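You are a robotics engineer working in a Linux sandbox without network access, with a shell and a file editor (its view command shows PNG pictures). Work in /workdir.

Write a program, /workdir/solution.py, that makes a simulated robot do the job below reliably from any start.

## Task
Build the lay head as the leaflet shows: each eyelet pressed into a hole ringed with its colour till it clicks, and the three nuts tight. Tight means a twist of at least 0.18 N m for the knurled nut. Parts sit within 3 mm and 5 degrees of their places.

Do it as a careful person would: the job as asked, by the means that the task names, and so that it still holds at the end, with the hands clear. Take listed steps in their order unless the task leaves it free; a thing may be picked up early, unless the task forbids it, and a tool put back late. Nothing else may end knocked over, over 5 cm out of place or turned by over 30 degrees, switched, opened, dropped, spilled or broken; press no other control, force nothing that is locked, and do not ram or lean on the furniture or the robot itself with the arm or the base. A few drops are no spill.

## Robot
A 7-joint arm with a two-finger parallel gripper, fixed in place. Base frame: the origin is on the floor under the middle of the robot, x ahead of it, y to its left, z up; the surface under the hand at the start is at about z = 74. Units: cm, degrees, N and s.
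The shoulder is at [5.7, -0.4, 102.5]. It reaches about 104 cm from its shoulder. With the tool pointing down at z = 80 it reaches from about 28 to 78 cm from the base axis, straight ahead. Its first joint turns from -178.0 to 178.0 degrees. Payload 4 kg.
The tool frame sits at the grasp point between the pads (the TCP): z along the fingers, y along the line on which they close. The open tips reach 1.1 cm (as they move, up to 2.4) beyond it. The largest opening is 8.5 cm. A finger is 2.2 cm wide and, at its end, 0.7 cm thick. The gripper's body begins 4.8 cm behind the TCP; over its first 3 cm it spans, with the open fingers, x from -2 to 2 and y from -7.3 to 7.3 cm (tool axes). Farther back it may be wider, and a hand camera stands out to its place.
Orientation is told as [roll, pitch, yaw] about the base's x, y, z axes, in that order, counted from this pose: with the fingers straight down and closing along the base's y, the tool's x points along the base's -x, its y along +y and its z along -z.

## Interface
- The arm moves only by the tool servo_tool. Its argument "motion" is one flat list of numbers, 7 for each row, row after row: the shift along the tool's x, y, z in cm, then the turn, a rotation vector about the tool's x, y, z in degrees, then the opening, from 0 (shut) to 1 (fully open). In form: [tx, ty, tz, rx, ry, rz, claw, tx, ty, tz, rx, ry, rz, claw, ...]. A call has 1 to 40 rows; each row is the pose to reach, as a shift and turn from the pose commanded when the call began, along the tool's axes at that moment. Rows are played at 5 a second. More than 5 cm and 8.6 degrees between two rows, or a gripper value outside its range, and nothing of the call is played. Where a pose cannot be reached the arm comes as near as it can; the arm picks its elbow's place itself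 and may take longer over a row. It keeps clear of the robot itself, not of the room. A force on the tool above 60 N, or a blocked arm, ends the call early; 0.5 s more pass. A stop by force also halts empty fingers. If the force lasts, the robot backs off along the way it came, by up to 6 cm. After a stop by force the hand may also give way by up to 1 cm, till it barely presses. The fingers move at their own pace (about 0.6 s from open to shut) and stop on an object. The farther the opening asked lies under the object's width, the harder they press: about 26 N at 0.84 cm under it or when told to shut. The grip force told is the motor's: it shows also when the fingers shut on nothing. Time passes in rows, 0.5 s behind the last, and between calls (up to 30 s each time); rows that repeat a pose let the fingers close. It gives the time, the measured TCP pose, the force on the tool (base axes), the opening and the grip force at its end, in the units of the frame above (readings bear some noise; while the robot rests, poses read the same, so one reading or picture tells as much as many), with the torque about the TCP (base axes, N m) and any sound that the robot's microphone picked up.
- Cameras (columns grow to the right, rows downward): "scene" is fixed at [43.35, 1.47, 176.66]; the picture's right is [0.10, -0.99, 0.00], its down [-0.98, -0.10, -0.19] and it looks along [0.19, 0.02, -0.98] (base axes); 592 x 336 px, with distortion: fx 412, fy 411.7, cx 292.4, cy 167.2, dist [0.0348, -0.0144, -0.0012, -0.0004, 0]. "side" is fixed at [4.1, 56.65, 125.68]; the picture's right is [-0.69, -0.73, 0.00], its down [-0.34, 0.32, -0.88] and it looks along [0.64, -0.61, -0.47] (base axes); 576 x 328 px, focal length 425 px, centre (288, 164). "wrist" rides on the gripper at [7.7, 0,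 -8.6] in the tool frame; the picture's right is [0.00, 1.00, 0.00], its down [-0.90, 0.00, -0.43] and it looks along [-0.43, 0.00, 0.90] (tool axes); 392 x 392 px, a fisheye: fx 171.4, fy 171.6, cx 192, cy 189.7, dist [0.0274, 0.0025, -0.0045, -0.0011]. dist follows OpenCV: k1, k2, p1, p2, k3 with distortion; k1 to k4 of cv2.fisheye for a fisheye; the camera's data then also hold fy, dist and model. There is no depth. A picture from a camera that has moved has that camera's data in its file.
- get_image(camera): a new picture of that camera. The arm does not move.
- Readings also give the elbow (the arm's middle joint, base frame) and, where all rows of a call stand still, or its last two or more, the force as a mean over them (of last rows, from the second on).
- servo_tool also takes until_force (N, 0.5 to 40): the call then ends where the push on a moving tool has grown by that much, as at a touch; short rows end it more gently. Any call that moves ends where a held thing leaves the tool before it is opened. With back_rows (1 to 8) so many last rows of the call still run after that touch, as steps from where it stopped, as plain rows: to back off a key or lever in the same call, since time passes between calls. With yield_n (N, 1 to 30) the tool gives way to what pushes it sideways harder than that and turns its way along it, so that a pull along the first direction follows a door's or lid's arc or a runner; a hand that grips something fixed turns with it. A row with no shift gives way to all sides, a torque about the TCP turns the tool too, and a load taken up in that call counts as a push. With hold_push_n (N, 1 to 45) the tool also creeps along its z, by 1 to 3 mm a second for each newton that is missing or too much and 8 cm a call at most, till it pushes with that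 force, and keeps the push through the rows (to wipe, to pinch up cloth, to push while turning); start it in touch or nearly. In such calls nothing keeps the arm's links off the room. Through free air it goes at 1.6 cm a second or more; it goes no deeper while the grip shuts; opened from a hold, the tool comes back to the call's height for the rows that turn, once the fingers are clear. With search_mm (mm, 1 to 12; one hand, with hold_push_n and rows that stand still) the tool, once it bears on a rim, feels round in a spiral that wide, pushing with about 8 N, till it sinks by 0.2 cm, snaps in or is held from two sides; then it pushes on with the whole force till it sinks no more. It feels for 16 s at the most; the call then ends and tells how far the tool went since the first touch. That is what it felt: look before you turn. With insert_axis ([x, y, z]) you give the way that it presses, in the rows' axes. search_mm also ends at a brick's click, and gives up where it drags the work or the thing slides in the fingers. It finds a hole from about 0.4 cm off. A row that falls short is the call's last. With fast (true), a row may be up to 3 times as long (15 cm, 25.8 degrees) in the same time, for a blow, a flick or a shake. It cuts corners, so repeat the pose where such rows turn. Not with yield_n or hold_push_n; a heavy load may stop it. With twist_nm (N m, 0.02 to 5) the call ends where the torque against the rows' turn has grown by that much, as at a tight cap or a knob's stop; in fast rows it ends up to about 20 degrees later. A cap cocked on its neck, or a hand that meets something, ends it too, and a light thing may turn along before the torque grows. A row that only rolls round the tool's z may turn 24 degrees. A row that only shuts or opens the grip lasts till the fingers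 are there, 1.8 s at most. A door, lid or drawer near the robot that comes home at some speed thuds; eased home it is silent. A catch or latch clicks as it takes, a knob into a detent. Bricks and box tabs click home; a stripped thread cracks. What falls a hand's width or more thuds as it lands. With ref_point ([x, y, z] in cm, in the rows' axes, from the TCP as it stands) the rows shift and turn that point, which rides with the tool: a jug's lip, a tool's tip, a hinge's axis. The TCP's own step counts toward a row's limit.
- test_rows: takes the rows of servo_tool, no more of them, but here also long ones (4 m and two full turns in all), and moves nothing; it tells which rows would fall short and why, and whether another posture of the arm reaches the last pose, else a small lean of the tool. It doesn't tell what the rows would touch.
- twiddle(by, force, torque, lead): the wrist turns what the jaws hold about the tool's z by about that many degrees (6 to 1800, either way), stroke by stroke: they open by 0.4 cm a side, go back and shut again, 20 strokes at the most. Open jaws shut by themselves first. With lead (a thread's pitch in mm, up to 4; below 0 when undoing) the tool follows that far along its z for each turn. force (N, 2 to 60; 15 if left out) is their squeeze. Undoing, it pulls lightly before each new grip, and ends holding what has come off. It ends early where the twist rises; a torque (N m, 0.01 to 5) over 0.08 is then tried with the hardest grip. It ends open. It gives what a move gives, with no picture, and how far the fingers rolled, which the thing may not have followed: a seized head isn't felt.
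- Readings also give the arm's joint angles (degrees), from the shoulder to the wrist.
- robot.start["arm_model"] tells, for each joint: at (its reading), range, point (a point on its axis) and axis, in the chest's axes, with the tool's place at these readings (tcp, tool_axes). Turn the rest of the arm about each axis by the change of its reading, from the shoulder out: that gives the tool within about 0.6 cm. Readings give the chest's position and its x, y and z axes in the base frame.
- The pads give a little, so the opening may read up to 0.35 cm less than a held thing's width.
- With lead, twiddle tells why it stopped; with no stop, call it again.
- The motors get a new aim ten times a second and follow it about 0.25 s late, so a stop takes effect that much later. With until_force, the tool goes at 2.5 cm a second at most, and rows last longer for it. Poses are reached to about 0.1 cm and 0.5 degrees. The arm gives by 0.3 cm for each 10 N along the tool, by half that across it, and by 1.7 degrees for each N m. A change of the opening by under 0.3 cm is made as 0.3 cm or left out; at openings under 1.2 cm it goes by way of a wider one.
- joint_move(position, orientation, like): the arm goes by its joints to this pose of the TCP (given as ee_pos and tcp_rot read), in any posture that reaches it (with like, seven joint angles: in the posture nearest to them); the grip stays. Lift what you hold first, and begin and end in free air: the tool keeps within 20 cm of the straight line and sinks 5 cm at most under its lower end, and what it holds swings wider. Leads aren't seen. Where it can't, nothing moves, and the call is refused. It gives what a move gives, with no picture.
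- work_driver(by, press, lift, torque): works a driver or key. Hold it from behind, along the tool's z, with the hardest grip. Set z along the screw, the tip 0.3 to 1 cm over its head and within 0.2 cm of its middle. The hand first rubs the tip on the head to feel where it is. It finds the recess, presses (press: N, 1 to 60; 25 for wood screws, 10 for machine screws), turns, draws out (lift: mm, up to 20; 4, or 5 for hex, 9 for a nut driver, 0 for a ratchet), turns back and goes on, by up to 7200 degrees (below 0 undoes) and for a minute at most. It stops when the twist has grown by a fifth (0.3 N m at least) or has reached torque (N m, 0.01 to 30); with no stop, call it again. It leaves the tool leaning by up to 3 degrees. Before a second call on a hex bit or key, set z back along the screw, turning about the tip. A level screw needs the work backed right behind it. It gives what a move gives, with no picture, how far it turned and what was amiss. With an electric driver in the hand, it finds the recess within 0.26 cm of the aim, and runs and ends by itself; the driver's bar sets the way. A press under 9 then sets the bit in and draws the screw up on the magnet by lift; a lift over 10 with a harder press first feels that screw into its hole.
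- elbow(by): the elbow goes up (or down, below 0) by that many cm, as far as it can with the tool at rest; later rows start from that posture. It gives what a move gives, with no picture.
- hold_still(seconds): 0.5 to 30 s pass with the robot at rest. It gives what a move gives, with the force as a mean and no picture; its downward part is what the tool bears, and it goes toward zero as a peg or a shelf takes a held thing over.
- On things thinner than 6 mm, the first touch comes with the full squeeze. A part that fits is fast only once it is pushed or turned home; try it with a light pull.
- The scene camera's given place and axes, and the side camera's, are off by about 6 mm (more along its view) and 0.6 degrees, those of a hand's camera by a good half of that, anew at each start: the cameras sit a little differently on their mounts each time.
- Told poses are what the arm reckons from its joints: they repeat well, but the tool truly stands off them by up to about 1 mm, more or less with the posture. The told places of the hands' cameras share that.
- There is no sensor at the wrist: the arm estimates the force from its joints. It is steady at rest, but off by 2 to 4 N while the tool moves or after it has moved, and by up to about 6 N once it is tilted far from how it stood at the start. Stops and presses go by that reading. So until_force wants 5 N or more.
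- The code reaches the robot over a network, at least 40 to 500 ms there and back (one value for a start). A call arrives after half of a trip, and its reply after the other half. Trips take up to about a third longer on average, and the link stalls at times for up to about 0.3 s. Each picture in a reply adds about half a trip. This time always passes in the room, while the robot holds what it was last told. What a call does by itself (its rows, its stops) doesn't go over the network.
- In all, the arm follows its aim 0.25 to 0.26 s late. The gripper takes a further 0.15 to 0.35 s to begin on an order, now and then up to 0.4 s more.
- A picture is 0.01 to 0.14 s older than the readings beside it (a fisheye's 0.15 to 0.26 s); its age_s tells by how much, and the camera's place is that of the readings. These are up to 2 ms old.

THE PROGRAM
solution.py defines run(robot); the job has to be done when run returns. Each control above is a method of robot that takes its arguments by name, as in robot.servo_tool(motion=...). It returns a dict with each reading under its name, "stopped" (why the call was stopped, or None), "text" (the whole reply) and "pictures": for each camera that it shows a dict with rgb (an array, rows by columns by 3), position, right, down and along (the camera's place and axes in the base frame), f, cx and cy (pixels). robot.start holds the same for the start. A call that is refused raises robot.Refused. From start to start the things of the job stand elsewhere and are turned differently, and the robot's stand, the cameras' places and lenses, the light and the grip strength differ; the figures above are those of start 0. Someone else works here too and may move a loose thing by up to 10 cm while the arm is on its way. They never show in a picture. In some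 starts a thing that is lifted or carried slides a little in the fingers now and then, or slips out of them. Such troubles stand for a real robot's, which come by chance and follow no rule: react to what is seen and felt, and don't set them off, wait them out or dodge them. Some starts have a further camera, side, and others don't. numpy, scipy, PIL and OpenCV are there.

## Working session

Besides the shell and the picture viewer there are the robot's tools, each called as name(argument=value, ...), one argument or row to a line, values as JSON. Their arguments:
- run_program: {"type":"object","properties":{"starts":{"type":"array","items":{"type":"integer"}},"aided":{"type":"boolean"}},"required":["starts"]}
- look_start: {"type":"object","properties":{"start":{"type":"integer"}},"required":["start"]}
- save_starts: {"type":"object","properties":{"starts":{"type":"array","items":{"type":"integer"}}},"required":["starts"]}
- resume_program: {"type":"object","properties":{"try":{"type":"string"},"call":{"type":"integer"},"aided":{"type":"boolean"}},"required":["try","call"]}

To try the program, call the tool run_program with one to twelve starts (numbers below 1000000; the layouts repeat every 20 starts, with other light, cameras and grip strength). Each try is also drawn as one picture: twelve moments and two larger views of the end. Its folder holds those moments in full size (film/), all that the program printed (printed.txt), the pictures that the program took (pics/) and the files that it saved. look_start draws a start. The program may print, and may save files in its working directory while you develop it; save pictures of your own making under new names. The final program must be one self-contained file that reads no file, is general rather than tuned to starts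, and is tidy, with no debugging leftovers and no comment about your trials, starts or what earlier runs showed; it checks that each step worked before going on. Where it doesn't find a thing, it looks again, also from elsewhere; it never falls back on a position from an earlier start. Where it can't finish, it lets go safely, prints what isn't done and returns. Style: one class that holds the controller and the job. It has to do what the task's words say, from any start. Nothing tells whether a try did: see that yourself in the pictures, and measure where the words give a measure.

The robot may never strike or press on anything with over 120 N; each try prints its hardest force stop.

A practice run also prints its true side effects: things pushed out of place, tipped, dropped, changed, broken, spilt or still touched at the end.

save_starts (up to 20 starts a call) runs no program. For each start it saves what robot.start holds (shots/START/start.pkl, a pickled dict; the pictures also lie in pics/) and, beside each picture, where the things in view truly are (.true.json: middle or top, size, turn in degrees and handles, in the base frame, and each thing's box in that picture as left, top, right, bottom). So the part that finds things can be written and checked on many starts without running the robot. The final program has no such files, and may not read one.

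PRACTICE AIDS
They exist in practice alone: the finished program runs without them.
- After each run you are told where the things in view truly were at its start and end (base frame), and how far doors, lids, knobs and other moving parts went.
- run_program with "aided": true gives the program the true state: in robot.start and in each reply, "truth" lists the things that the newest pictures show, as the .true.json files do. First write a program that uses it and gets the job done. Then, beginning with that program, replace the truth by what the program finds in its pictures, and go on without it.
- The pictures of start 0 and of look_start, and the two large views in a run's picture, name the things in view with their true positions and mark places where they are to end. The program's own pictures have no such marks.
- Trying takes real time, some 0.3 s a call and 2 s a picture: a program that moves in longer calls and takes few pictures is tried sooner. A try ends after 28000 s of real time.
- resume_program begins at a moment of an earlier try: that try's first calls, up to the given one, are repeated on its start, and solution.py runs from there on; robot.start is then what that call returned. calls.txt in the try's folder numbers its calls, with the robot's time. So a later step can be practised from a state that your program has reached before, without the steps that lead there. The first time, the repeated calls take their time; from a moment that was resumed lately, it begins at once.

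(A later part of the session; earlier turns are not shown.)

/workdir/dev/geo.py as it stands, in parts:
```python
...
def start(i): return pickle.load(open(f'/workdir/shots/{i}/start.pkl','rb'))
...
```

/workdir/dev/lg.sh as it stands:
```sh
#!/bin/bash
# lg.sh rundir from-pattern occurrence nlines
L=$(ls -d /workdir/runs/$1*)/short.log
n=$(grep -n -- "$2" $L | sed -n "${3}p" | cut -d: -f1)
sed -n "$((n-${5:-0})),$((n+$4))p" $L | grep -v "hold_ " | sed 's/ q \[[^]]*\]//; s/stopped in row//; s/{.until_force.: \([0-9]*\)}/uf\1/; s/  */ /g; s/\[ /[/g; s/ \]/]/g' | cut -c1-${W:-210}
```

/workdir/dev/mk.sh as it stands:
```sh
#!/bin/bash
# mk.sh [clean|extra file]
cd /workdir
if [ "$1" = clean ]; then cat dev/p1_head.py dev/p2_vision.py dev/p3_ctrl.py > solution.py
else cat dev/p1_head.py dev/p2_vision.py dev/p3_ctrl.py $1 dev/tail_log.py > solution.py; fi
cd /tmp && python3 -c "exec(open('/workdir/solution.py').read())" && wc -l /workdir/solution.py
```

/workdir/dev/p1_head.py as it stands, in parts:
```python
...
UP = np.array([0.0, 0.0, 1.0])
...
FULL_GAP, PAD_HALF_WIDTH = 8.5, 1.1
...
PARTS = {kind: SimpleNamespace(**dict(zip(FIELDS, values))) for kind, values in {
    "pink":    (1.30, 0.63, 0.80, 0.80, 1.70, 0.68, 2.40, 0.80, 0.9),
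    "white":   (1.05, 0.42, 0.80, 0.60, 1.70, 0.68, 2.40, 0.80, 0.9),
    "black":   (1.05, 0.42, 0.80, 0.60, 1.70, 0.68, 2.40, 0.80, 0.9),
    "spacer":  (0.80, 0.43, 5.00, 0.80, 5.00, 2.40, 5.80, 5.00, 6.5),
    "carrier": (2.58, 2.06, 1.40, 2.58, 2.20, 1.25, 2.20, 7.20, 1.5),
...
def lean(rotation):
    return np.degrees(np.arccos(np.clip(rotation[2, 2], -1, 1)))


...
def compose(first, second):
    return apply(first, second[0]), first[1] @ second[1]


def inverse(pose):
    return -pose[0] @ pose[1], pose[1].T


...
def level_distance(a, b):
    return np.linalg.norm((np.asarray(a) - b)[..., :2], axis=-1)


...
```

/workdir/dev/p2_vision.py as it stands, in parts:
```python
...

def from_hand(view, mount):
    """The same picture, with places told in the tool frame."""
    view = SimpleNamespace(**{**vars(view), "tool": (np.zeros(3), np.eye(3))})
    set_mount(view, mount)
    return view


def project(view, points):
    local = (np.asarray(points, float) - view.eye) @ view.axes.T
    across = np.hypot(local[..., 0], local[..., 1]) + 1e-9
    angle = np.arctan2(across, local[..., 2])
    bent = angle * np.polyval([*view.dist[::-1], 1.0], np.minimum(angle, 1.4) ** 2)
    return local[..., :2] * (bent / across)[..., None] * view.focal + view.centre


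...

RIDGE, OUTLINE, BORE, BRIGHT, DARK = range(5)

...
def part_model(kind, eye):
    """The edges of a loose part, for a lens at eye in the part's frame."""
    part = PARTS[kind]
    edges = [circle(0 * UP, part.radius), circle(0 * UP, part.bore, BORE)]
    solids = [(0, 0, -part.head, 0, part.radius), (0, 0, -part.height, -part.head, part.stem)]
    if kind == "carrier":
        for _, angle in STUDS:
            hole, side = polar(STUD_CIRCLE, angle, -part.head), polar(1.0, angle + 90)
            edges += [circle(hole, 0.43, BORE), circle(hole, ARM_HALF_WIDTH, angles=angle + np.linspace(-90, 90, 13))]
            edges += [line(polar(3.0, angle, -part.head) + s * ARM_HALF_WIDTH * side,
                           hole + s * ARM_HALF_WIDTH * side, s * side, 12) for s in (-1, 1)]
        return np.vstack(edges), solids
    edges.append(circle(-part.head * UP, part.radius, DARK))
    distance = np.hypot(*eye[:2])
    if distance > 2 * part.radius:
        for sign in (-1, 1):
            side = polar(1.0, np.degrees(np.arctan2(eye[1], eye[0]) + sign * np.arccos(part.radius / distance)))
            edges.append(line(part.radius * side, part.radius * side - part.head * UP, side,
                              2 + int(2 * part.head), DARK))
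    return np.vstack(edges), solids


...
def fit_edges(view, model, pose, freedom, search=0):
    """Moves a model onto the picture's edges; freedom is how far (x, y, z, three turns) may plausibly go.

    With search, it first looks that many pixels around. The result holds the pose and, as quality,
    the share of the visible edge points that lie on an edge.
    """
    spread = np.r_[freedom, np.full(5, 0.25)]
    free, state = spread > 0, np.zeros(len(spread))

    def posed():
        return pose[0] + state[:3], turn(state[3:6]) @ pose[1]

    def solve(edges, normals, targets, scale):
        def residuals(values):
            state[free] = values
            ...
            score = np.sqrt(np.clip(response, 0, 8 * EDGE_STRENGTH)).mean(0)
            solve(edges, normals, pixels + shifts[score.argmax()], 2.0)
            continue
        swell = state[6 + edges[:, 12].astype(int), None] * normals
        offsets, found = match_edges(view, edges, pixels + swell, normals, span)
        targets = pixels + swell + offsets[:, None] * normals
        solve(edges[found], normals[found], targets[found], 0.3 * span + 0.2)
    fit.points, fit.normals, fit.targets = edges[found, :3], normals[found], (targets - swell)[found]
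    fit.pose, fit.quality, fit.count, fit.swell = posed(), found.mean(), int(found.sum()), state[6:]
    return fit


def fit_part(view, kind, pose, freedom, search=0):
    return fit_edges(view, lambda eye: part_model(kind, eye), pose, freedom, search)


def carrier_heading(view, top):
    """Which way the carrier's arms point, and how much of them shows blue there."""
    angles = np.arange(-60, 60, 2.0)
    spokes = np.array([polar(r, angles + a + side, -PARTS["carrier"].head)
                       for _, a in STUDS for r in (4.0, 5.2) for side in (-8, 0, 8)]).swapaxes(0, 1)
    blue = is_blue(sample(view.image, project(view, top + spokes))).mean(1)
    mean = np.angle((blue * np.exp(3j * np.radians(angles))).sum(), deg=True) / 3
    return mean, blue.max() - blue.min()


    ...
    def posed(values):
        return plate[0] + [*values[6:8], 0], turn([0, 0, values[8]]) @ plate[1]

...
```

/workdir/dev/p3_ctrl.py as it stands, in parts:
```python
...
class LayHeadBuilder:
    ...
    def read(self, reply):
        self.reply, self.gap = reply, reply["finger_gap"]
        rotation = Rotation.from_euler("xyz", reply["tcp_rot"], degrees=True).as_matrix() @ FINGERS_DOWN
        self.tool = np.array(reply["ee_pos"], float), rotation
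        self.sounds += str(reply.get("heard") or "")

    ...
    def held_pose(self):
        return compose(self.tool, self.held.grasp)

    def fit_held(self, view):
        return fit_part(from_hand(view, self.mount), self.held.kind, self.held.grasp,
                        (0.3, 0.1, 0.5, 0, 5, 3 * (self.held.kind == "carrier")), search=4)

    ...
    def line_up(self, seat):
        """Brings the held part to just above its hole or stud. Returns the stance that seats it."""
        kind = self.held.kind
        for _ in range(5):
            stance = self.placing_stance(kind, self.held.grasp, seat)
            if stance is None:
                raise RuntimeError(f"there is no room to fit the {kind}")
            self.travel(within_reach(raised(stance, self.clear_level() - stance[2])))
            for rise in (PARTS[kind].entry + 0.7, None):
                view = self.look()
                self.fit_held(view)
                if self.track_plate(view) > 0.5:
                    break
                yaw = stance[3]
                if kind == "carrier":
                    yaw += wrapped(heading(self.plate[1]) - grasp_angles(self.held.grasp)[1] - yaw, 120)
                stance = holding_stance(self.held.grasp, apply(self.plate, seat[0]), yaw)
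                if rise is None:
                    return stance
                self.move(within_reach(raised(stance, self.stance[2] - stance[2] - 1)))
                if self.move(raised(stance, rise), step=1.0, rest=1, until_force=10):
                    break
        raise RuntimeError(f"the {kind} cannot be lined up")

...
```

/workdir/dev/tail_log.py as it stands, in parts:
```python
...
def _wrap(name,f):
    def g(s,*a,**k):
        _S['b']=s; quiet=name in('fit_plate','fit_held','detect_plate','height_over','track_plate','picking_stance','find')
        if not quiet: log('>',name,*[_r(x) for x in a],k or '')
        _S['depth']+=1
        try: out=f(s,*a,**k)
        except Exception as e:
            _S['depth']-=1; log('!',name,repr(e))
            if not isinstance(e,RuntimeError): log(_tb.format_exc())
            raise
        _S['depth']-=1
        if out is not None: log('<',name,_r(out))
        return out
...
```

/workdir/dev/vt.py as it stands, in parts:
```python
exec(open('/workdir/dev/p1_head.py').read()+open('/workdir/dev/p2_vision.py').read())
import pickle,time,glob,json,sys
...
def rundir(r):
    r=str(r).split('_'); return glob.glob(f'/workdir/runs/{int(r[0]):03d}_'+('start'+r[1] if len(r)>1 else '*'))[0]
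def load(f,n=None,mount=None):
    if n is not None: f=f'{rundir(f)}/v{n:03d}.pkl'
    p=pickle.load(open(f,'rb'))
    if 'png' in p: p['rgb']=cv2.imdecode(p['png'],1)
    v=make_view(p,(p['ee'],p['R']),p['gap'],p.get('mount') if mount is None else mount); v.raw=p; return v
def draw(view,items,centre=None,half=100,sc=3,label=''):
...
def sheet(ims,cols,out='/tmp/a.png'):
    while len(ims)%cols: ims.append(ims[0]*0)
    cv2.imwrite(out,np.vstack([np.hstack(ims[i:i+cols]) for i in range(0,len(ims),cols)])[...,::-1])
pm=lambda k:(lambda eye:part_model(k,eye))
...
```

```bash
cd /workdir; W=330 dev/lg.sh 014_start2 "! " 1 16 10 | grep -v "fit_plate"; echo; cd dev; python3 st3.py 014 | sed 's/v[0-9]* white \[[^]]*\] tilt 0;*//g' | cut -c1-600
```

```text
 #411 servo 683.9 [61.93 -20.03 83.38] [0.0, -0.1, -20.0] e [0. -0.05 -0.02] F [1.9, -1.2, 3.0] Mz 0.21 g 2.93 0.0 uf10 
 #413 PIC v066
 < close_in [fit(P([61.95 -19.99 79.78],[0. 0. 0.]),q=0.80,n=0),[61.95 -19.99 79.8 -20. -0.]]
 #414 servo 686.3 [61.93 -19.9 82.82] [0.1, -0.1, -19.9] e [-0.02 0.09 0.02] F [1.3, -2.0, 2.2] Mz 0.16 g 2.93 0.1 
 #415 servo 688.6 [61.92 -20. 79.8] [0.0, -0.1, -20.0] e [-0.03 -0.01 -0.] F [2.5, -0.4, 2.2] Mz 0.15 g 2.93 0.1 uf6 
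 #416 servo 690.7 [61.93 -20. 79.82] [0.0, -0.1, -20.0] e [-0.02 -0.01 0.02] F [2.51, -0.41, 2.25] Mz 0.14 g 1.48 34.1 
 #417 servo 692.4 [61.94 -19.97 82.32] [0.1, -0.1, -20.0] e [-0.01 0.02 0.02] F [0.7, -0.8, -2.1] Mz 0.03 g 1.48 33.6 
 > line_up P([-3.2 5.54 5.],[0. 0. 0.]) 
 #418 servo 693.7 [61.85 -19.97 90.02] [0.1, -0.2, -19.9] e [3.38 -30.4 0.09] F [1.6, -2.1, -0.8] Mz 0.09 g 0.0 26.8 4: the held thing left the tool; the commanded pose is now the measured one 
 ! line_up RuntimeError('the part slipped out of the fingers')
 ! insert RuntimeError('the part slipped out of the fingers')
 > draw_back 
 #419 servo 695.0 [61.86 -19.95 90.02] [0.0, -0.1, -19.9] e [0.01 0.02 0.] F [0.96, -2.14, 0.13] Mz 0.19 g 0.99 0.1 
 #420 servo 695.9 [61.85 -19.95 90.01] [0.1, -0.1, -19.9] e [0. 0.02 -0.01] F [0.97, -2.15, 0.12] Mz 0.17 g 0.99 0.1 
 > insert spacer P([-3.2 5.54 5.],[0. 0. 0.]) 0.60 
 > take spacer P([-3.2 5.54 5.],[0. 0. 0.]) 
 > close_in spacer P([-3.2 5.54 5.],[0. 0. 0.]) 
 < find fit(P([61.94 -26.48 79.77],[0. 0. 0.]),q=0.93,n=0)
 < picking_stance [61.94 -26.48 79.79 -25. -0.]
 #421 servo 697.2 [61.9 -26.5 87.44] [0.0, 0.0, -24.8] e [-0.04 -0.02 -0.05] F [0.9, 0.5, 0.6] Mz 0.18 g 2.81 0.1 
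 #423 PIC v067
 > notice view [spacer] 
 < picking_stance [61.92 -26.48 79.81 -25. -0.]
 #424 servo 700.0 [61.93 -26.51 85.77] [-0.1, 0.0, -24.8] e [0.01 -0.03 -0.04] F [0.1, -1.3, 0.1] Mz 0.14 g 2.81 0.0 
 #425 servo 701.8 [61.92 -26.5 83.33] [0.0, 0.0, -24.8] e [0. -0.02 -0.08] F [1.0, 1.2, 1.5] Mz 0.11 g 2.81 0.1 uf10 

014_start10    
014_start11    
014_start12 v023 pink [0.11 0.1  0.26] tilt 0;    
014_start13 v023 pink [0.   0.16 0.3 ] tilt 0; v024 pink [-0.01  0.04  0.29] tilt 0; v025 pink [-0.04  0.14  0.26] tilt 0; v026 pink [-0.06  0.14  0.28] tilt 0; v027 pink [-0.04  0.04  0.29] tilt 0; v028 pink [0.03 0.06 0.25] tilt 0; v029 pink [0.03 0.1  0.31] tilt 1; v030 pink [-0.01  0.1   0.31] tilt 1
014_start14    
014_start15    
014_start16    
014_start18 v024 pink [-0.04 -0.01  0.27] tilt 0; v026 pink [-0.01  0.    0.3 ] tilt 1; v027 pink [-0.07  0.01  0.23] tilt 1; v028 pink [-0.08  0.01  0.22] tilt 1; v029 pink [-0.02 -0.02  0.22] tilt 2; v030 pink [-0.09 -0.04  0.27] tilt 2
014_start19    
014_start2     v077 carrier [0.   0.   0.32] tilt 0; v078 carrier [0.   0.   0.36] tilt 0
014_start8    
014_start9 v016 pink [-0.06 -0.03  0.37] tilt 0; v017 pink [-0.05  0.    0.39] tilt 0; v018 pink [-0.02 -0.01  0.42] tilt 0; v019 pink [-0.   -0.04  0.35] tilt 0; v020 pink [-0.02 -0.05  0.38] tilt 1; v021 pink [-0.08  0.02  0.37] tilt 1; v022 pink [ 0.01 -0.02  0.36] tilt 1; v023 pink [ 0.01 -0.04  0.37] tilt 1
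```

```bash
cd /workdir; W=300 dev/lg.sh 014_start9 "! " 1 0 22 | grep -v "fit_plate"; grep -h "heard" runs/014*/short.log | sed 's/.*heard/heard/' | cut -c1-30 | sort | uniq -c
```

```text
 < track_plate 0.00
 #62 servo 119.9 [65.85 6.25 87.21] [0.0, 0.1, 5.0] e [0.01 -0.07 0.02] F [-0.5, 0.5, 0.4] Mz 0.02 g 2.56 39.2 
 #63 servo 123.6 [65.8 6.29 80.19] [0.0, 0.1, 5.0] e [-0.04 -0.03 -0.] F [0.5, 2.0, 0.6] Mz 0.18 g 2.56 39.5 uf10 
 #65 PIC v017
 < fit_held fit(P([-0.31 0.04 2.3],[-53. 168.1 -1.8]),q=0.91,n=64)
 < track_plate 0.03
 < line_up [65.86 6.35 78.59 5. -0.]
 > lower [65.86 6.35 78.59 5. -0.] P([1.7 2.94 0.8],[0. 0. 0.]) 
 #66 servo 126.3 [65.79 6.31 79.85] [0.0, 0.1, 5.0] e [-0.07 -0.04 -0.04] F [-0.4, 1.9, 0.5] Mz 0.17 g 2.56 38.8 
 #67 servo 128.3 [65.81 6.29 79.1] [0.0, 0.1, 5.0] e [-0.05 -0.06 0.01] F [-0.1, 1.0, 1.4] Mz 0.19 g 2.56 38.8 uf7 
 #68 servo 129.8 [65.84 6.33 79.1] [0.0, 0.1, 5.0] e [-0.02 -0.02 1.01] F [-0.5, 1.8, 1.1] Mz 0.15 g 2.56 38.8 uf7 4: TOUCH 
 < height_over 0.51
 < lower 0.51
 > feel_in P([1.7 2.94 0.8],[0. 0. 0.]) 
 #69 servo 147.1 [65.8 6.27 79.08] [0.2, 0.0, 5.8] e [-0.06 -0.08 -0.02] F [-1.13, 1.79, 8.57] Mz -0.21 g 2.56 38.7 {'hold_push_n': 9, 'search_mm': 5, 'insert_axis': [-0.0, -0.0, 1.0000000000000002]} {'the tool went since the first touch': [-0.04, -0.05, -0.01]}
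 < height_over 0.49
 < feel_in 0.49
 < height_over 0.49
 #70 servo 148.5 [65.8 6.3 79.09] [-0.1, -0.1, 5.4] e [0. 0.03 1.] F [-0.2, -0.3, 3.0] Mz -0.15 g 2.56 38.6 uf7 4: TOUCH 
 < height_over 0.50
 ! insert RuntimeError('the pink stops 0.5 cm above its seat')
    112 heard': 'snap'}
```

```bash
cd /workdir; for o in 1 4; do W=250 dev/lg.sh 014_start12 "! " $o 0 7 | grep -v "fit_plate"; echo; done;  W=250 dev/lg.sh 014_start18 "slipped" 1 0 12 | grep -v "fit_plate"
```

```text
 #456 PIC v074
 < close_in [fit(P([75.59 -19.8 76.3],[0. 0. 23.7]),q=1.00,n=0),[75.54 -19.75 77.13 -36.21 2.]]
 #457 servo 734.8 [75.55 -19.83 78.95] [-0.2, -2.0, -36.5] e [0.01 -0.08 -0.03] F [0.4, -3.3, 0.4] Mz 0.22 g 6.36 0.1 
 #458 servo 736.5 [75.52 -19.76 77.11] [-0.2, -2.0, -36.5] e [-0.02 -0.01 -0.02] F [0.5, -2.0, 0.6] Mz 0.22 g 6.36 0.0 uf6 
 #459 servo 738.5 [75.53 -19.74 77.11] [-0.2, -2.0, -36.1] e [-0.01 0.01 -0.02] F [0.59, -1.59, 0.65] Mz 0.19 g 5.15 43.7 
 #460 servo 740.1 [75.56 -19.81 79.24] [-0.1, -2.0, -36.2] e [0.02 -0.06 -0.39] F [-2.2, -3.3, -0.2] Mz 0.01 g 1.76 2.6 5: the held thing left the tool; the commanded pose is now the measured one 
 ! take RuntimeError('the part slipped out of the fingers')

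 #596 servo 1434.0 [68.22 -32.33 79.69] [-0.2, 0.1, -29.5] e [0.1 0.02 -0.01] F [0.6, -0.6, -1.5] Mz 0.26 g 5.24 0.0 
 #597 servo 1435.7 [68.22 -32.32 77.85] [-0.2, 0.1, -29.5] e [0.1 0.03 -0.05] F [-0.5, -1.3, -1.9] Mz 0.27 g 5.24 0.1 uf6 
 #598 servo 1437.8 [68.22 -32.31 77.84] [-0.3, 0.1, -29.8] e [0.1 0.04 -0.06] F [-0.66, -1.14, -1.7] Mz 0.26 g 4.0 44.0 
 #599 servo 1439.7 [68.2 -32.3 80.34] [-0.2, 0.1, -29.8] e [0.08 0.05 -0.06] F [1.3, -2.0, -2.7] Mz -0.02 g 4.0 43.6 
 > line_up P([0. 0. 8.6],[0. 0. 0.]) 
 #600 servo 1441.1 [68.19 -32.32 88.75] [-0.1, -0.2, -29.9] e [4.59 -38.05 -0.] F [-0.8, -1.8, -0.2] Mz 0.04 g 2.88 1.5 4: the held thing left the tool; the commanded pose is now the measured one 
 ! line_up RuntimeError('the part slipped out of the fingers')
 ! insert RuntimeError('the part slipped out of the fingers')

 < track_plate 0.05
 #150 servo 253.3 [70.71 2.66 87.26] [-0.3, 0.3, 0.0] e [-0.03 -0.07 -0.06] F [0.0, 0.8, 0.7] Mz 0.19 g 2.57 27.1 
 #151 servo 256.9 [70.69 2.75 80.29] [-0.3, 0.3, 0.1] e [-0.05 0.02 -0.05] F [0.1, -0.3, 1.7] Mz 0.23 g 2.57 27.8 uf10 
 #153 PIC v030
 < fit_held fit(P([-0.19 -0.02 2.21],[-52.6 166.7 -2.5]),q=0.85,n=56)
 < track_plate 0.02
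 < line_up [70.76 2.74 78.74 0. -0.]
 > lower [70.76 2.74 78.74 0. -0.] P([1.7 -2.94 0.8],[0. 0. 0.]) 
 #154 servo 259.4 [70.89 2.92 80.55] [-0.2, -0.1, 0.1] e [0.13 0.18 0.51] F [3.1, 3.5, 5.6] Mz 0.21 g 0.82 27.6 
 ! lower RuntimeError('the part slipped out of the fingers')
```

```bash
cd /workdir; W=250 dev/lg.sh 014_start11 "> close_in die" 1 22 0 | grep -v "fit_plate"; cd dev; n=$(grep -A22 -m1 "> close_in die" ../runs/014_start11/short.log | grep -o "v[0-9][0-9][0-9]" | tr -d v | head -3); python3 vt.py 14_11 3 $n
```

```text
 > close_in die P([0. 0. 8.6],[0. 0. 0.]) 
 #576 servo 1426.5 [67.98 0.05 92.06] [0.0, -12.2, 0.5] e [-0.02 0.05 0.01] F [0.7, -0.7, 0.5] Mz -0.11 g 8.51 0.1 
 #578 PIC v089
 > notice view 
 #579 servo 1432.8 [64.8 19.17 92.04] [0.0, -12.1, 18.4] e [-0.17 0.01 -0.01] F [-0.4, -2.0, 1.8] Mz -0.01 g 8.51 0.2 
 #581 PIC v090
 > notice view 
 #582 servo 1439.9 [65.11 -19.2 92.07] [0.2, -11.9, -17.7] e [0.14 -0.04 0.02] F [-0.5, -0.4, 1.7] Mz -0.08 g 8.51 0.1 
 #584 PIC v091
 > notice view 
 #585 servo 1447.4 [55.88 36.39 92.] [0.0, -11.9, 36.3] e [-0.28 -0.05 -0.05] F [-0.5, -0.3, 0.7] Mz -0.15 g 8.51 0.1 
 #587 PIC v092
 > notice view 
 #588 servo 1455.1 [56.36 -36.41 91.95] [0.3, -12.2, -36.1] e [0.2 0.03 -0.1] F [0.6, 0.4, 0.3] Mz -0.16 g 8.51 0.1 
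 #590 PIC v093
 > notice view 
 #591 servo 1461.1 [75.06 11. 91.95] [0.0, -23.9, 9.1] e [-0.08 0.05 -0.1] F [-0.1, -1.6, 0.3] Mz -0.02 g 8.51 0.1 
```

View /tmp/a.png

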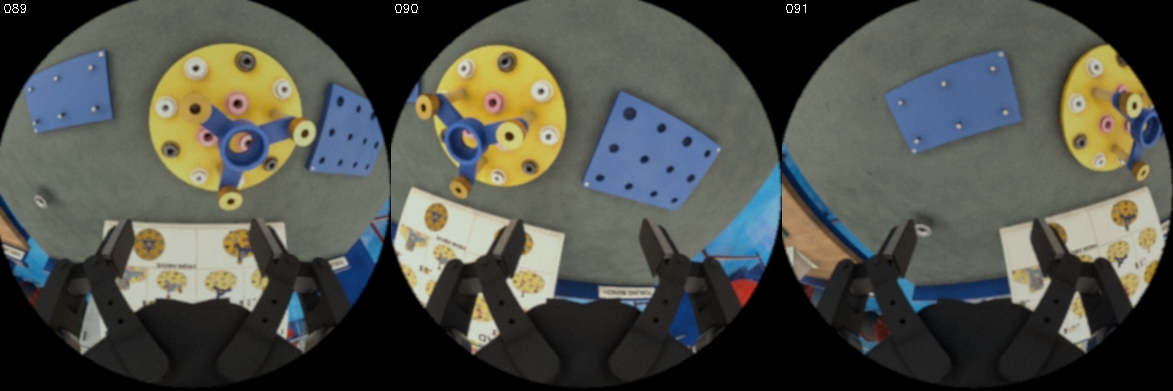

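```bash
cd /workdir; W=200 dev/lg.sh 014_start11 "> close_in die" 1 62 0 | grep -v "fit_plate\|> notice" | tail -26; cd dev; python3 vt.py 14_11 4 97 98 99 100
```

```text
 #593 PIC v094
 #594 servo 1467.4 [75.11 -10.86 92.01] [-0.2, -23.8, -8.8] e [-0.03 0.09 -0.04] F [-0.6, -0.8, 1.4] Mz -0.08 g 8.51 0.2 
 #596 PIC v095
 #597 servo 1474.2 [68.29 31.69 92.08] [0.1, -24.0, 27.2] e [-0.08 -0.09 0.03] F [-0.5, 0.0, 1.2] Mz -0.13 g 8.51 0.1 
 #599 PIC v096
 #600 servo 1481.9 [68.48 -31.75 92.06] [-0.4, -23.8, -26.6] e [0.11 0.03 0.01] F [-0.7, -0.9, 1.2] Mz 0.0 g 8.51 0.1 
 #602 PIC v097
 < find fit(P([79.29 -34.83 76.82],[0. 0. 0.]),q=0.85,n=0)
 < picking_stance [78.66 -34.54 78.08 -25. 18.]
 #603 servo 1487.2 [78.61 -34.61 87.57] [-0.2, -17.8, -24.7] e [-0.05 -0.07 0.02] F [-0.2, -0.6, 0.0] Mz -0.04 g 5.24 0.1 
 #605 PIC v098
 < picking_stance [78.77 -34.55 78.09 -25. 18.]
 #606 servo 1490.2 [78.76 -34.59 84.12] [-0.2, -17.8, -24.7] e [-0.01 -0.04 0.03] F [0.4, -0.1, 1.0] Mz -0.1 g 5.24 0.2 
 #607 servo 1492.6 [78.68 -34.6 80.56] [-0.2, -17.7, -24.7] e [-0.09 -0.05 0.07] F [-1.1, -0.1, 0.8] Mz -0.05 g 5.24 0.0 uf10 
 #609 PIC v099
 < find fit(P([79.39 -34.85 76.84],[0. 0. 0.]),q=0.84,n=0)
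 < picking_stance [78.77 -34.55 78.09 -25. 18.]
 #610 servo 1495.8 [78.76 -34.57 87.51] [-0.2, -17.7, -24.7] e [-0.01 -0.02 -0.04] F [0.0, -1.4, 0.8] Mz 0.06 g 5.24 0.0 
 #612 PIC v100
 < picking_stance [78.74 -34.55 78.09 -25. 18.]
 #613 servo 1498.7 [78.72 -34.56 84.06] [-0.2, -17.7, -24.7] e [-0.02 -0.01 -0.03] F [1.3, -0.4, 1.0] Mz -0.03 g 5.24 0.1 
 #614 servo 1501.0 [78.72 -34.57 80.5] [-0.2, -17.7, -24.7] e [-0.02 -0.02 0.01] F [-0.2, 0.3, 1.6] Mz -0.01 g 5.24 0.1 uf10 
 #616 PIC v101
 < find fit(P([79.36 -34.84 76.84],[0. 0. 0.]),q=0.81,n=0)
 < picking_stance [78.74 -34.55 78.09 -25. 18.]
 #617 servo 1504.3 [78.72 -34.54 87.55] [-0.2, -17.7, -24.7] e [-0.02 0.01 0.] F [1.2, -0.9, 2.0] Mz -0.16 g 5.24 0.0 
```

View /tmp/a.png

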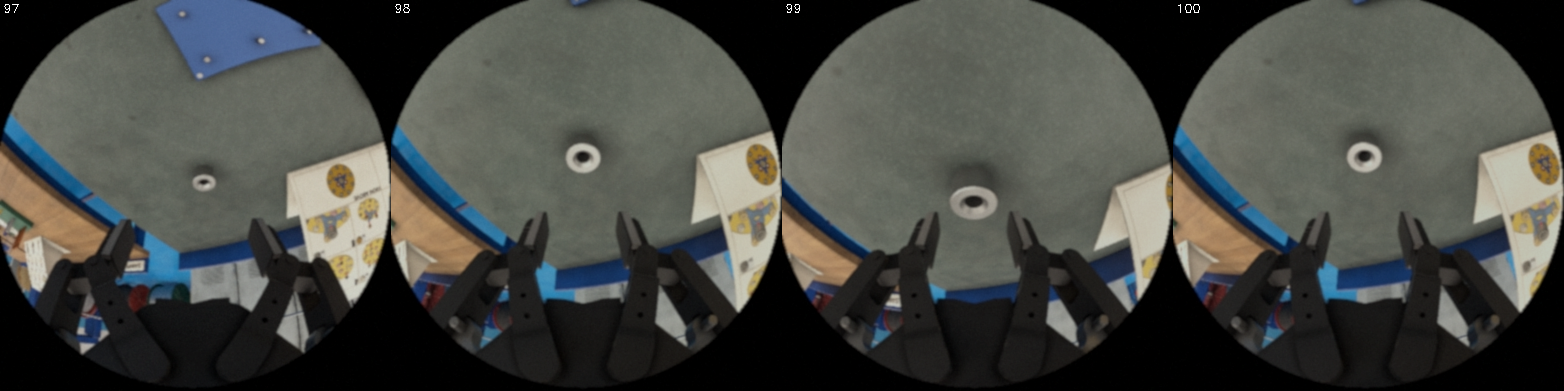

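```bash
cd /workdir; grep "< close_in\|! take\|! line_up" runs/014_start2/short.log | sed -n '13,19p' | cut -c1-90; grep "< close_in\|! take\|! line_up" runs/014_start12/short.log | tail -10 | cut -c1-90; grep -B3 -A3 "left the tool" runs/014_start2/calls.txt | cut -c1-200 | head; cd dev; python3 - <<'EOF'
exec(open('/workdir/dev/vt.py').read().split("if __name__")[0])
for r,ns in (('14_2',(66,67)),('14_12',(74,75))):
    for n in ns:
        print(r,n,[(o['centre'],o['tilt']) for o in load(r,n).raw['truth'] if ('spacer' in o['name'] and r=='14_2') or ('carrier' in o['name'] and r!='14_2')])
EOF
```

```text
    < close_in [fit(P([ 61.97 -13.5   79.78],[0. 0. 0.]),q=0.81,n=0),[ 61.97 -13.5   79.8 
    < close_in [fit(P([ 61.95 -19.99  79.78],[0. 0. 0.]),q=0.80,n=0),[ 61.95 -19.99  79.8 
   ! line_up RuntimeError('the part slipped out of the fingers')
    < close_in [fit(P([ 61.92 -26.48  79.79],[0. 0. 0.]),q=0.90,n=0),[ 61.92 -26.48  79.81
    < close_in [fit(P([ 61.89 -20.02  79.78],[0. 0. 0.]),q=0.83,n=0),[ 61.89 -20.02  79.8 
    < close_in [fit(P([ 82.36 -20.19  76.15],[0.  0.  3.4]),q=1.00,n=0),[ 81.86 -20.22  77
    < close_in [fit(P([ 57.75 -14.55  76.93],[0. 0. 0.]),q=0.82,n=0),[ 57.75 -14.55  78.18
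    < close_in [fit(P([ 62.01 -26.62  79.89],[0. 0. 0.]),q=0.96,n=0),[ 62.01 -26.62  79.91
    < close_in [fit(P([ 75.59 -19.8   76.3 ],[ 0.   0.  23.7]),q=1.00,n=0),[ 75.54 -19.75 
   ! take RuntimeError('the part slipped out of the fingers')
    < close_in [fit(P([ 75.61 -19.82  76.3 ],[ 0.   0.  24.5]),q=1.00,n=0),[ 75.55 -19.78 
    < close_in [fit(P([ 55.34 -14.63  77.03],[0. 0. 0.]),q=0.82,n=0),[ 55.34 -14.63  78.28
    < close_in [fit(P([ 56.92 -21.22  77.03],[0. 0. 0.]),q=0.85,n=0),[ 56.92 -21.22  78.28
    < close_in [fit(P([ 57.53 -26.61  77.03],[0. 0. 0.]),q=0.83,n=0),[ 57.53 -26.61  78.28
    < close_in [fit(P([ 68.12 -32.35  76.88],[0. 0. 0.]),q=0.82,n=0),[ 68.12 -32.35  77.9 
   ! line_up RuntimeError('the part slipped out of the fingers')
    < close_in [fit(P([ 68.18 -32.27  76.87],[0. 0. 0.]),q=0.80,n=0),[ 68.18 -32.27  77.9 
14_2 66 [([69.2, 7.7, 78.7], 0), ([62.0, -20.0, 77.3], 0), ([62.0, -26.5, 77.3], 0)]
14_2 67 [([69.2, 7.7, 78.7], 0), ([62.0, -20.0, 77.3], 0), ([62.0, -26.5, 77.3], 0)]
14_12 74 [([77.0, -19.0, 75.1], 0)]
14_12 75 [([77.0, -19.0, 75.1], 0)]
```

```bash
cd /workdir/dev; python3 - <<'EOF'
s=open('p2_vision.py').read()
s=s.replace("RIDGE, OUTLINE, BORE, BRIGHT, DARK = range(5)","RIDGE, OUTLINE, BORE, SIDE, BRIGHT, DARK = range(6)")
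s=s.replace("part.radius, DARK))","part.radius, SIDE))").replace("2 + int(2 * part.head), DARK))","2 + int(2 * part.head), SIDE))")
s=s.replace("np.full(5, 0.25)","np.full(6, 0.25)")
s=s.replace("""    fit.pose, fit.quality, fit.count, fit.swell = posed(), found.mean(), int(found.sum()), state[6:]""",
"""    fit.pose, fit.quality = posed(), found.sum() / max((found | (edges[:, 12] != SIDE)).sum(), 15)
    fit.count = int(found.sum())""")
s=s.replace("the share of the visible edge points that lie on an edge.","the share of the visible edge points that lie on an edge; faint side walls do not lower it.")
open('p2_vision.py','w').write(s)
EOF
cat > t4.py <<'EOF'
exec(open('/workdir/dev/vt.py').read().split("if __name__")[0])
rows=[]
for d in sorted(glob.glob('/workdir/runs/014_*')):
    for f in sorted(glob.glob(d+'/v*.pkl')):
        p=pickle.load(open(f,'rb')); h=p.get('held')
        if not h: continue
        v=load(f); k=h['kind']; pose=compose(v.tool,h['grasp']); c=pose[0]-[0,0,PARTS[k].height/2]
        c0=[o for o in p['truth'] or [] if k in o['name'] and np.linalg.norm(o['centre']-c)<2.2]
        tz=c0[0]['centre'][2]-c[2]+p['table']-74 if c0 else np.nan
        fit=fit_part(v,k,pose,(0,0,0.5,0,0,0),search=6)
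        g=fit_part(v,k,fit.pose,(0.3,0.3,0.3,5,5,3*(k=='carrier')))
        rows.append((k,fit.pose[0][2]-pose[0][2],tz,fit.quality,g.quality,lean(g.pose[1]),level_distance(g.pose[0],pose[0]),f[14:]))
for k in PARTS:
    a=np.array([r[1:-1] for r in rows if r[0]==k]); 
    print(k,len(a),'dz',np.percentile(a[:,0],[0,5,50,95,100]),'err',np.nanpercentile(a[:,0]-a[:,1],[0,5,50,95,100]) if k!='nut' else '','q',np.percentile(a[:,2],[0,5,50]),'gq',np.percentile(a[:,3],[0,5,50]),'lean',np.percentile(a[:,4],[50,95,100]),'dxy',np.percentile(a[:,5],[50,100]))
print([(r[0],round(r[1],2),round(r[3],2),r[-1]) for r in rows if r[0]=='nut' and abs(r[1])>0.15 or r[3]<0.65])
EOF
python3 t4.py
```

```text
pink 86 dz [-0.35 -0.33 -0.01  0.11  0.24] err [-0.18 -0.09 -0.    0.13  0.25] q [0.76 0.79 0.88] gq [0.84 0.87 0.94] lean [4.57 6.39 8.76] dxy [0.18 0.28]
white 108 dz [-0.9  -0.08 -0.02  0.03  0.09] err [-0.88 -0.35 -0.03  0.05  0.11] q [0.58 0.76 0.89] gq [0.56 0.81 0.91] lean [4.1  6.08 8.81] dxy [0.12 0.27]
black 54 dz [-0.63 -0.11 -0.01  0.04  0.09] err [-0.7  -0.17 -0.03  0.07  0.11] q [0.71 0.74 0.87] gq [0.72 0.83 0.93] lean [4.25 6.6  8.67] dxy [0.16 0.38]
spacer 54 dz [-0.04  0.03  0.15  0.3   0.38] err [-0.04  0.01  0.13  0.28  0.32] q [1. 1. 1.] gq [1. 1. 1.] lean [1.5  3.51 3.96] dxy [0.09 0.31]
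carrier 18 dz [-0.06 -0.05 -0.02  0.02  0.02] err [-0.08 -0.08 -0.02  0.03  0.04] q [0.8  0.81 0.88] gq [0.81 0.82 0.89] lean [0.51 1.2  1.36] dxy [0.04 0.08]
nut 54 dz [-0.03 -0.02  0.02  0.09  0.12] err  q [0.94 0.97 1.  ] gq [0.96 0.98 1.  ] lean [1.84 2.69 3.35] dxy [0.21 0.26]
die 16 dz [0.03 0.03 0.07 0.13 0.17] err [-0.02 -0.02  0.05  0.14  0.15] q [0.85 0.88 0.92] gq [0.83 0.88 0.95] lean [2.25 2.9  3.15] dxy [0.1  0.22]
[('white', np.float64(-0.6), np.float64(0.58), '014_start15/v048.pkl')]
```

```bash
cd /workdir/dev; cat > /tmp/q.py <<'EOF'
exec(open('/workdir/dev/vt.py').read().split("if __name__")[0])
ims=[]
def show(r,n):
    v=load(r,n); h=v.raw['held']; k=h['kind']; pose=compose(v.tool,h['grasp'])
    fit=fit_part(v,k,pose,(0,0,0.5,0,0,0),search=6)
    ims.append(draw(v,[(pm(k),pose)],pose[0],half=30,sc=5,label=f'{r} {n} {fit.pose[0][2]-pose[0][2]:.2f}'))
show('14_15',48); show('14_15',47); show('14_9',17); show('14_8',17)
for k in ('black','spacer','nut','die'):
    for f in sorted(glob.glob(rundir('14_8')+'/v*.pkl')):
        h=pickle.load(open(f,'rb')).get('held')
        if h and h['kind']==k: show('14_8',int(f[-7:-4])); break
sheet(ims,4)
EOF
python3 /tmp/q.py
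```

```text
Traceback (most recent call last):
  File "/tmp/q.py", line 7, in <module>
    show('14_15',48); show('14_15',47); show('14_9',17); show('14_8',17)
                                                         ~~~~^^^^^^^^^^^
  File "/tmp/q.py", line 4, in show
    v=load(r,n); h=v.raw['held']; k=h['kind']; pose=compose(v.tool,h['grasp'])
                                    ~^^^^^^^^
TypeError: 'NoneType' object is not subscriptable
```

View /tmp/a.png

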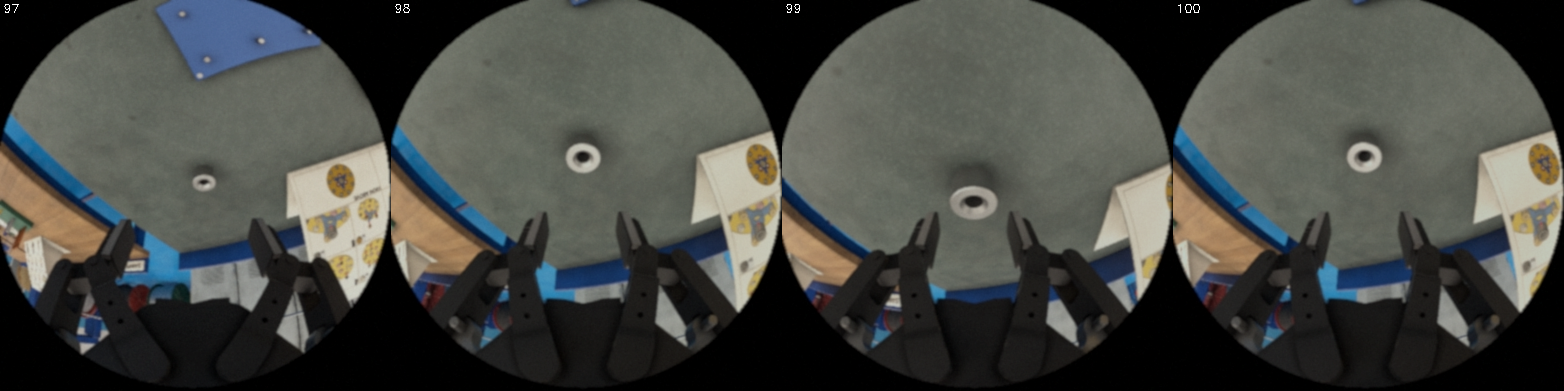

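```bash
cd /workdir/dev; sed -i "s/; show('14_8',17)//; s/for k in ('black'/for k in ('pink','black'/" /tmp/q.py; python3 /tmp/q.py
```

```text
(no output)
```

View /tmp/a.png

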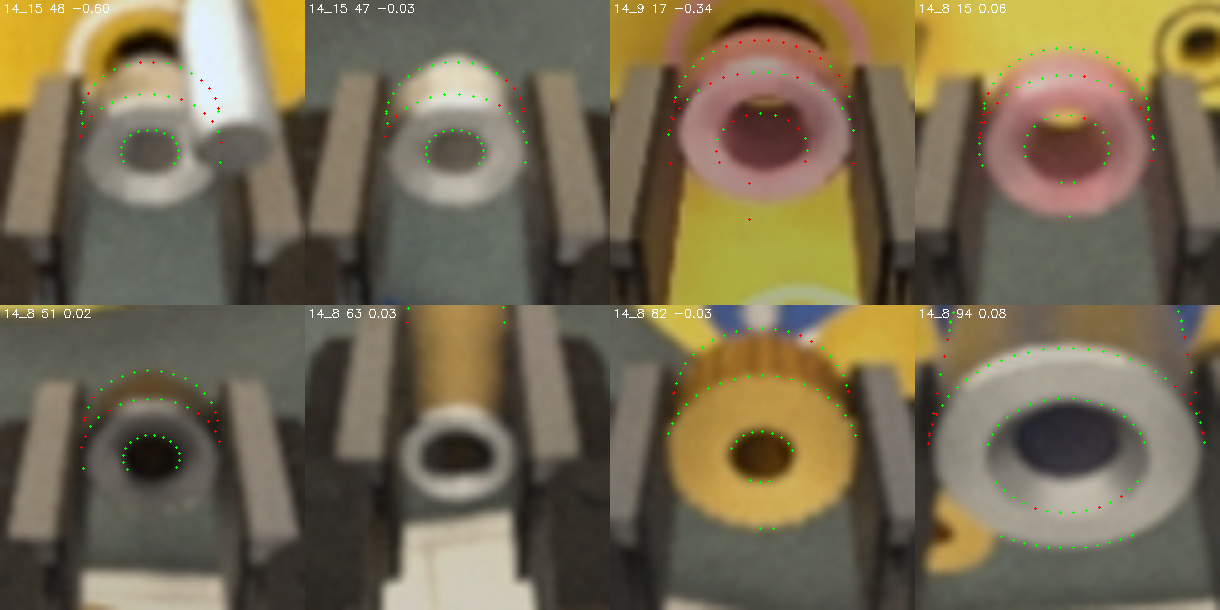

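```bash
cd /workdir/dev; python3 - <<'EOF'
s=open('p2_vision.py').read()
a=s.index('def from_hand'); b=s.index('def project')
s=s[:a]+s[b:]
s=s.replace('''def carrier_heading''','''def fit_in_fingers(view, kind, pose):
    """The fit of a held part, which may have slid down from where it was."""
    view = SimpleNamespace(**{**vars(view), "gap": FULL_GAP})
    fits = [fit_part(view, kind, (pose[0] - slide * UP, pose[1]), (0.03, 0.03, 0.2, 0, 0, 0))
            for slide in np.arange(-0.2, PARTS[kind].grip, 0.2)]
    return max(fits, key=lambda fit: fit.quality - 0.1 * abs(fit.pose[0][2] - pose[0][2]))


def carrier_heading''')
open('p2_vision.py','w').write(s)
s=open('t4.py').read()
s=s.replace("fit=fit_part(v,k,pose,(0,0,0.5,0,0,0),search=6)","fit=fit_in_fingers(v,k,pose); v.gap=8.5")
s=s.replace("if r[0]=='nut' and abs(r[1])>0.15 or r[3]<0.65","if r[0]=='nut' and abs(r[1])>0.15 or r[3]<0.65 or abs(r[1]-r[2])>0.17")
s=s.replace("round(r[1],2),round(r[3],2)","f'{r[1]:.2f} {r[2]:.2f} {r[3]:.2f}'")
open('t4.py','w').write(s)
EOF
python3 t4.py
```

```text
pink 86 dz [-0.38 -0.35 -0.03  0.03  0.1 ] err [-0.18 -0.1  -0.02  0.05  0.1 ] q [0.84 0.86 0.93] gq [0.89 0.92 0.96] lean [5.35 6.8  8.06] dxy [0.23 0.34]
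white 108 dz [-0.08 -0.06 -0.02  0.03  0.06] err [-0.13 -0.08 -0.02  0.04  0.1 ] q [0.81 0.84 0.92] gq [0.84 0.88 0.94] lean [4.84 6.39 7.4 ] dxy [0.18 0.29]
black 54 dz [-0.1  -0.08 -0.03  0.01  0.07] err [-0.17 -0.11 -0.05  0.04  0.08] q [0.79 0.84 0.93] gq [0.76 0.87 0.96] lean [3.94 5.93 8.48] dxy [0.26 0.5 ]
spacer 54 dz [-0.14 -0.05  0.    0.09  0.19] err [-0.13 -0.07 -0.01  0.07  0.09] q [0.89 0.91 0.97] gq [0.89 0.92 0.99] lean [0.49 0.93 1.64] dxy [0.12 0.25]
carrier 18 dz [-0.08 -0.07 -0.03  0.03  0.04] err [-0.12 -0.11 -0.03  0.02  0.02] q [0.78 0.81 0.88] gq [0.78 0.78 0.87] lean [0.52 1.33 1.38] dxy [0.04 0.07]
nut 54 dz [-0.07 -0.06 -0.04  0.    0.03] err  q [0.95 0.97 1.  ] gq [0.95 0.97 1.  ] lean [1.94 3.13 3.6 ] dxy [0.23 0.28]
die 16 dz [0.01 0.02 0.06 0.12 0.12] err [-0.02 -0.01  0.05  0.11  0.13] q [0.91 0.93 0.96] gq [0.91 0.92 0.96] lean [2.15 3.36 3.59] dxy [0.17 0.23]
[('pink', '-0.27 -0.09 0.95', '014_start12/v024.pkl')]
```

```bash
cd /workdir/dev; cat > ed.py <<'EOF'
import re
class Src:
    def __init__(s,f): s.f='/workdir/dev/'+f; s.t=open(s.f).read()
    def __enter__(s): return s
    def __exit__(s,e,*a):
        if e is None: open(s.f,'w').write(s.t)
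    def method(s,name,new):
        a=s.t.index(f'    def {name}('); m=re.search(r'\n(    def |    # ---|\ndef run)',s.t[a+5:]); b=a+5+m.start()+1
        s.t=s.t[:a]+(new.strip('\n')+'\n\n' if new.strip() else '')+s.t[b:]
        s.t=s.t.replace('\n\n\n\ndef run','\n\n\ndef run')
    def func(s,name,new):
        a=s.t.index(f'\ndef {name}(')+1; m=re.search(r'\n(def |# ---|class )',s.t[a+4:]); b=a+4+m.start()+1 if m else len(s.t)
        s.t=s.t[:a]+(new.strip('\n')+('\n\n\n' if m else '\n') if new.strip() else '')+s.t[b:]
    def rep(s,a,b):
        assert s.t.count(a)==1,(s.t.count(a),a); s.t=s.t.replace(a,b)
EOF
python3 - <<'EOF'
from ed import Src
with Src('p3_ctrl.py') as s:
    s.method('fit_held','''
    def track_held(self, view):
        """Brings the held part's pose up to date, if it has slid in the fingers."""
        fit = fit_in_fingers(view, self.held.kind, self.held_pose())
        if fit.quality > 0.75 and abs(fit.pose[0][2] - self.held_pose()[0][2]) > 0.14:
            self.held.grasp = compose(inverse(self.tool), fit.pose)
        return fit
''')
    s.rep("self.fit_held(view)","self.track_held(view)")
with Src('tail_log.py') as s:
    s.rep("'fit_held'","'track_held'")
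EOF
./mk.sh
```

```text
1116 /workdir/solution.py
```

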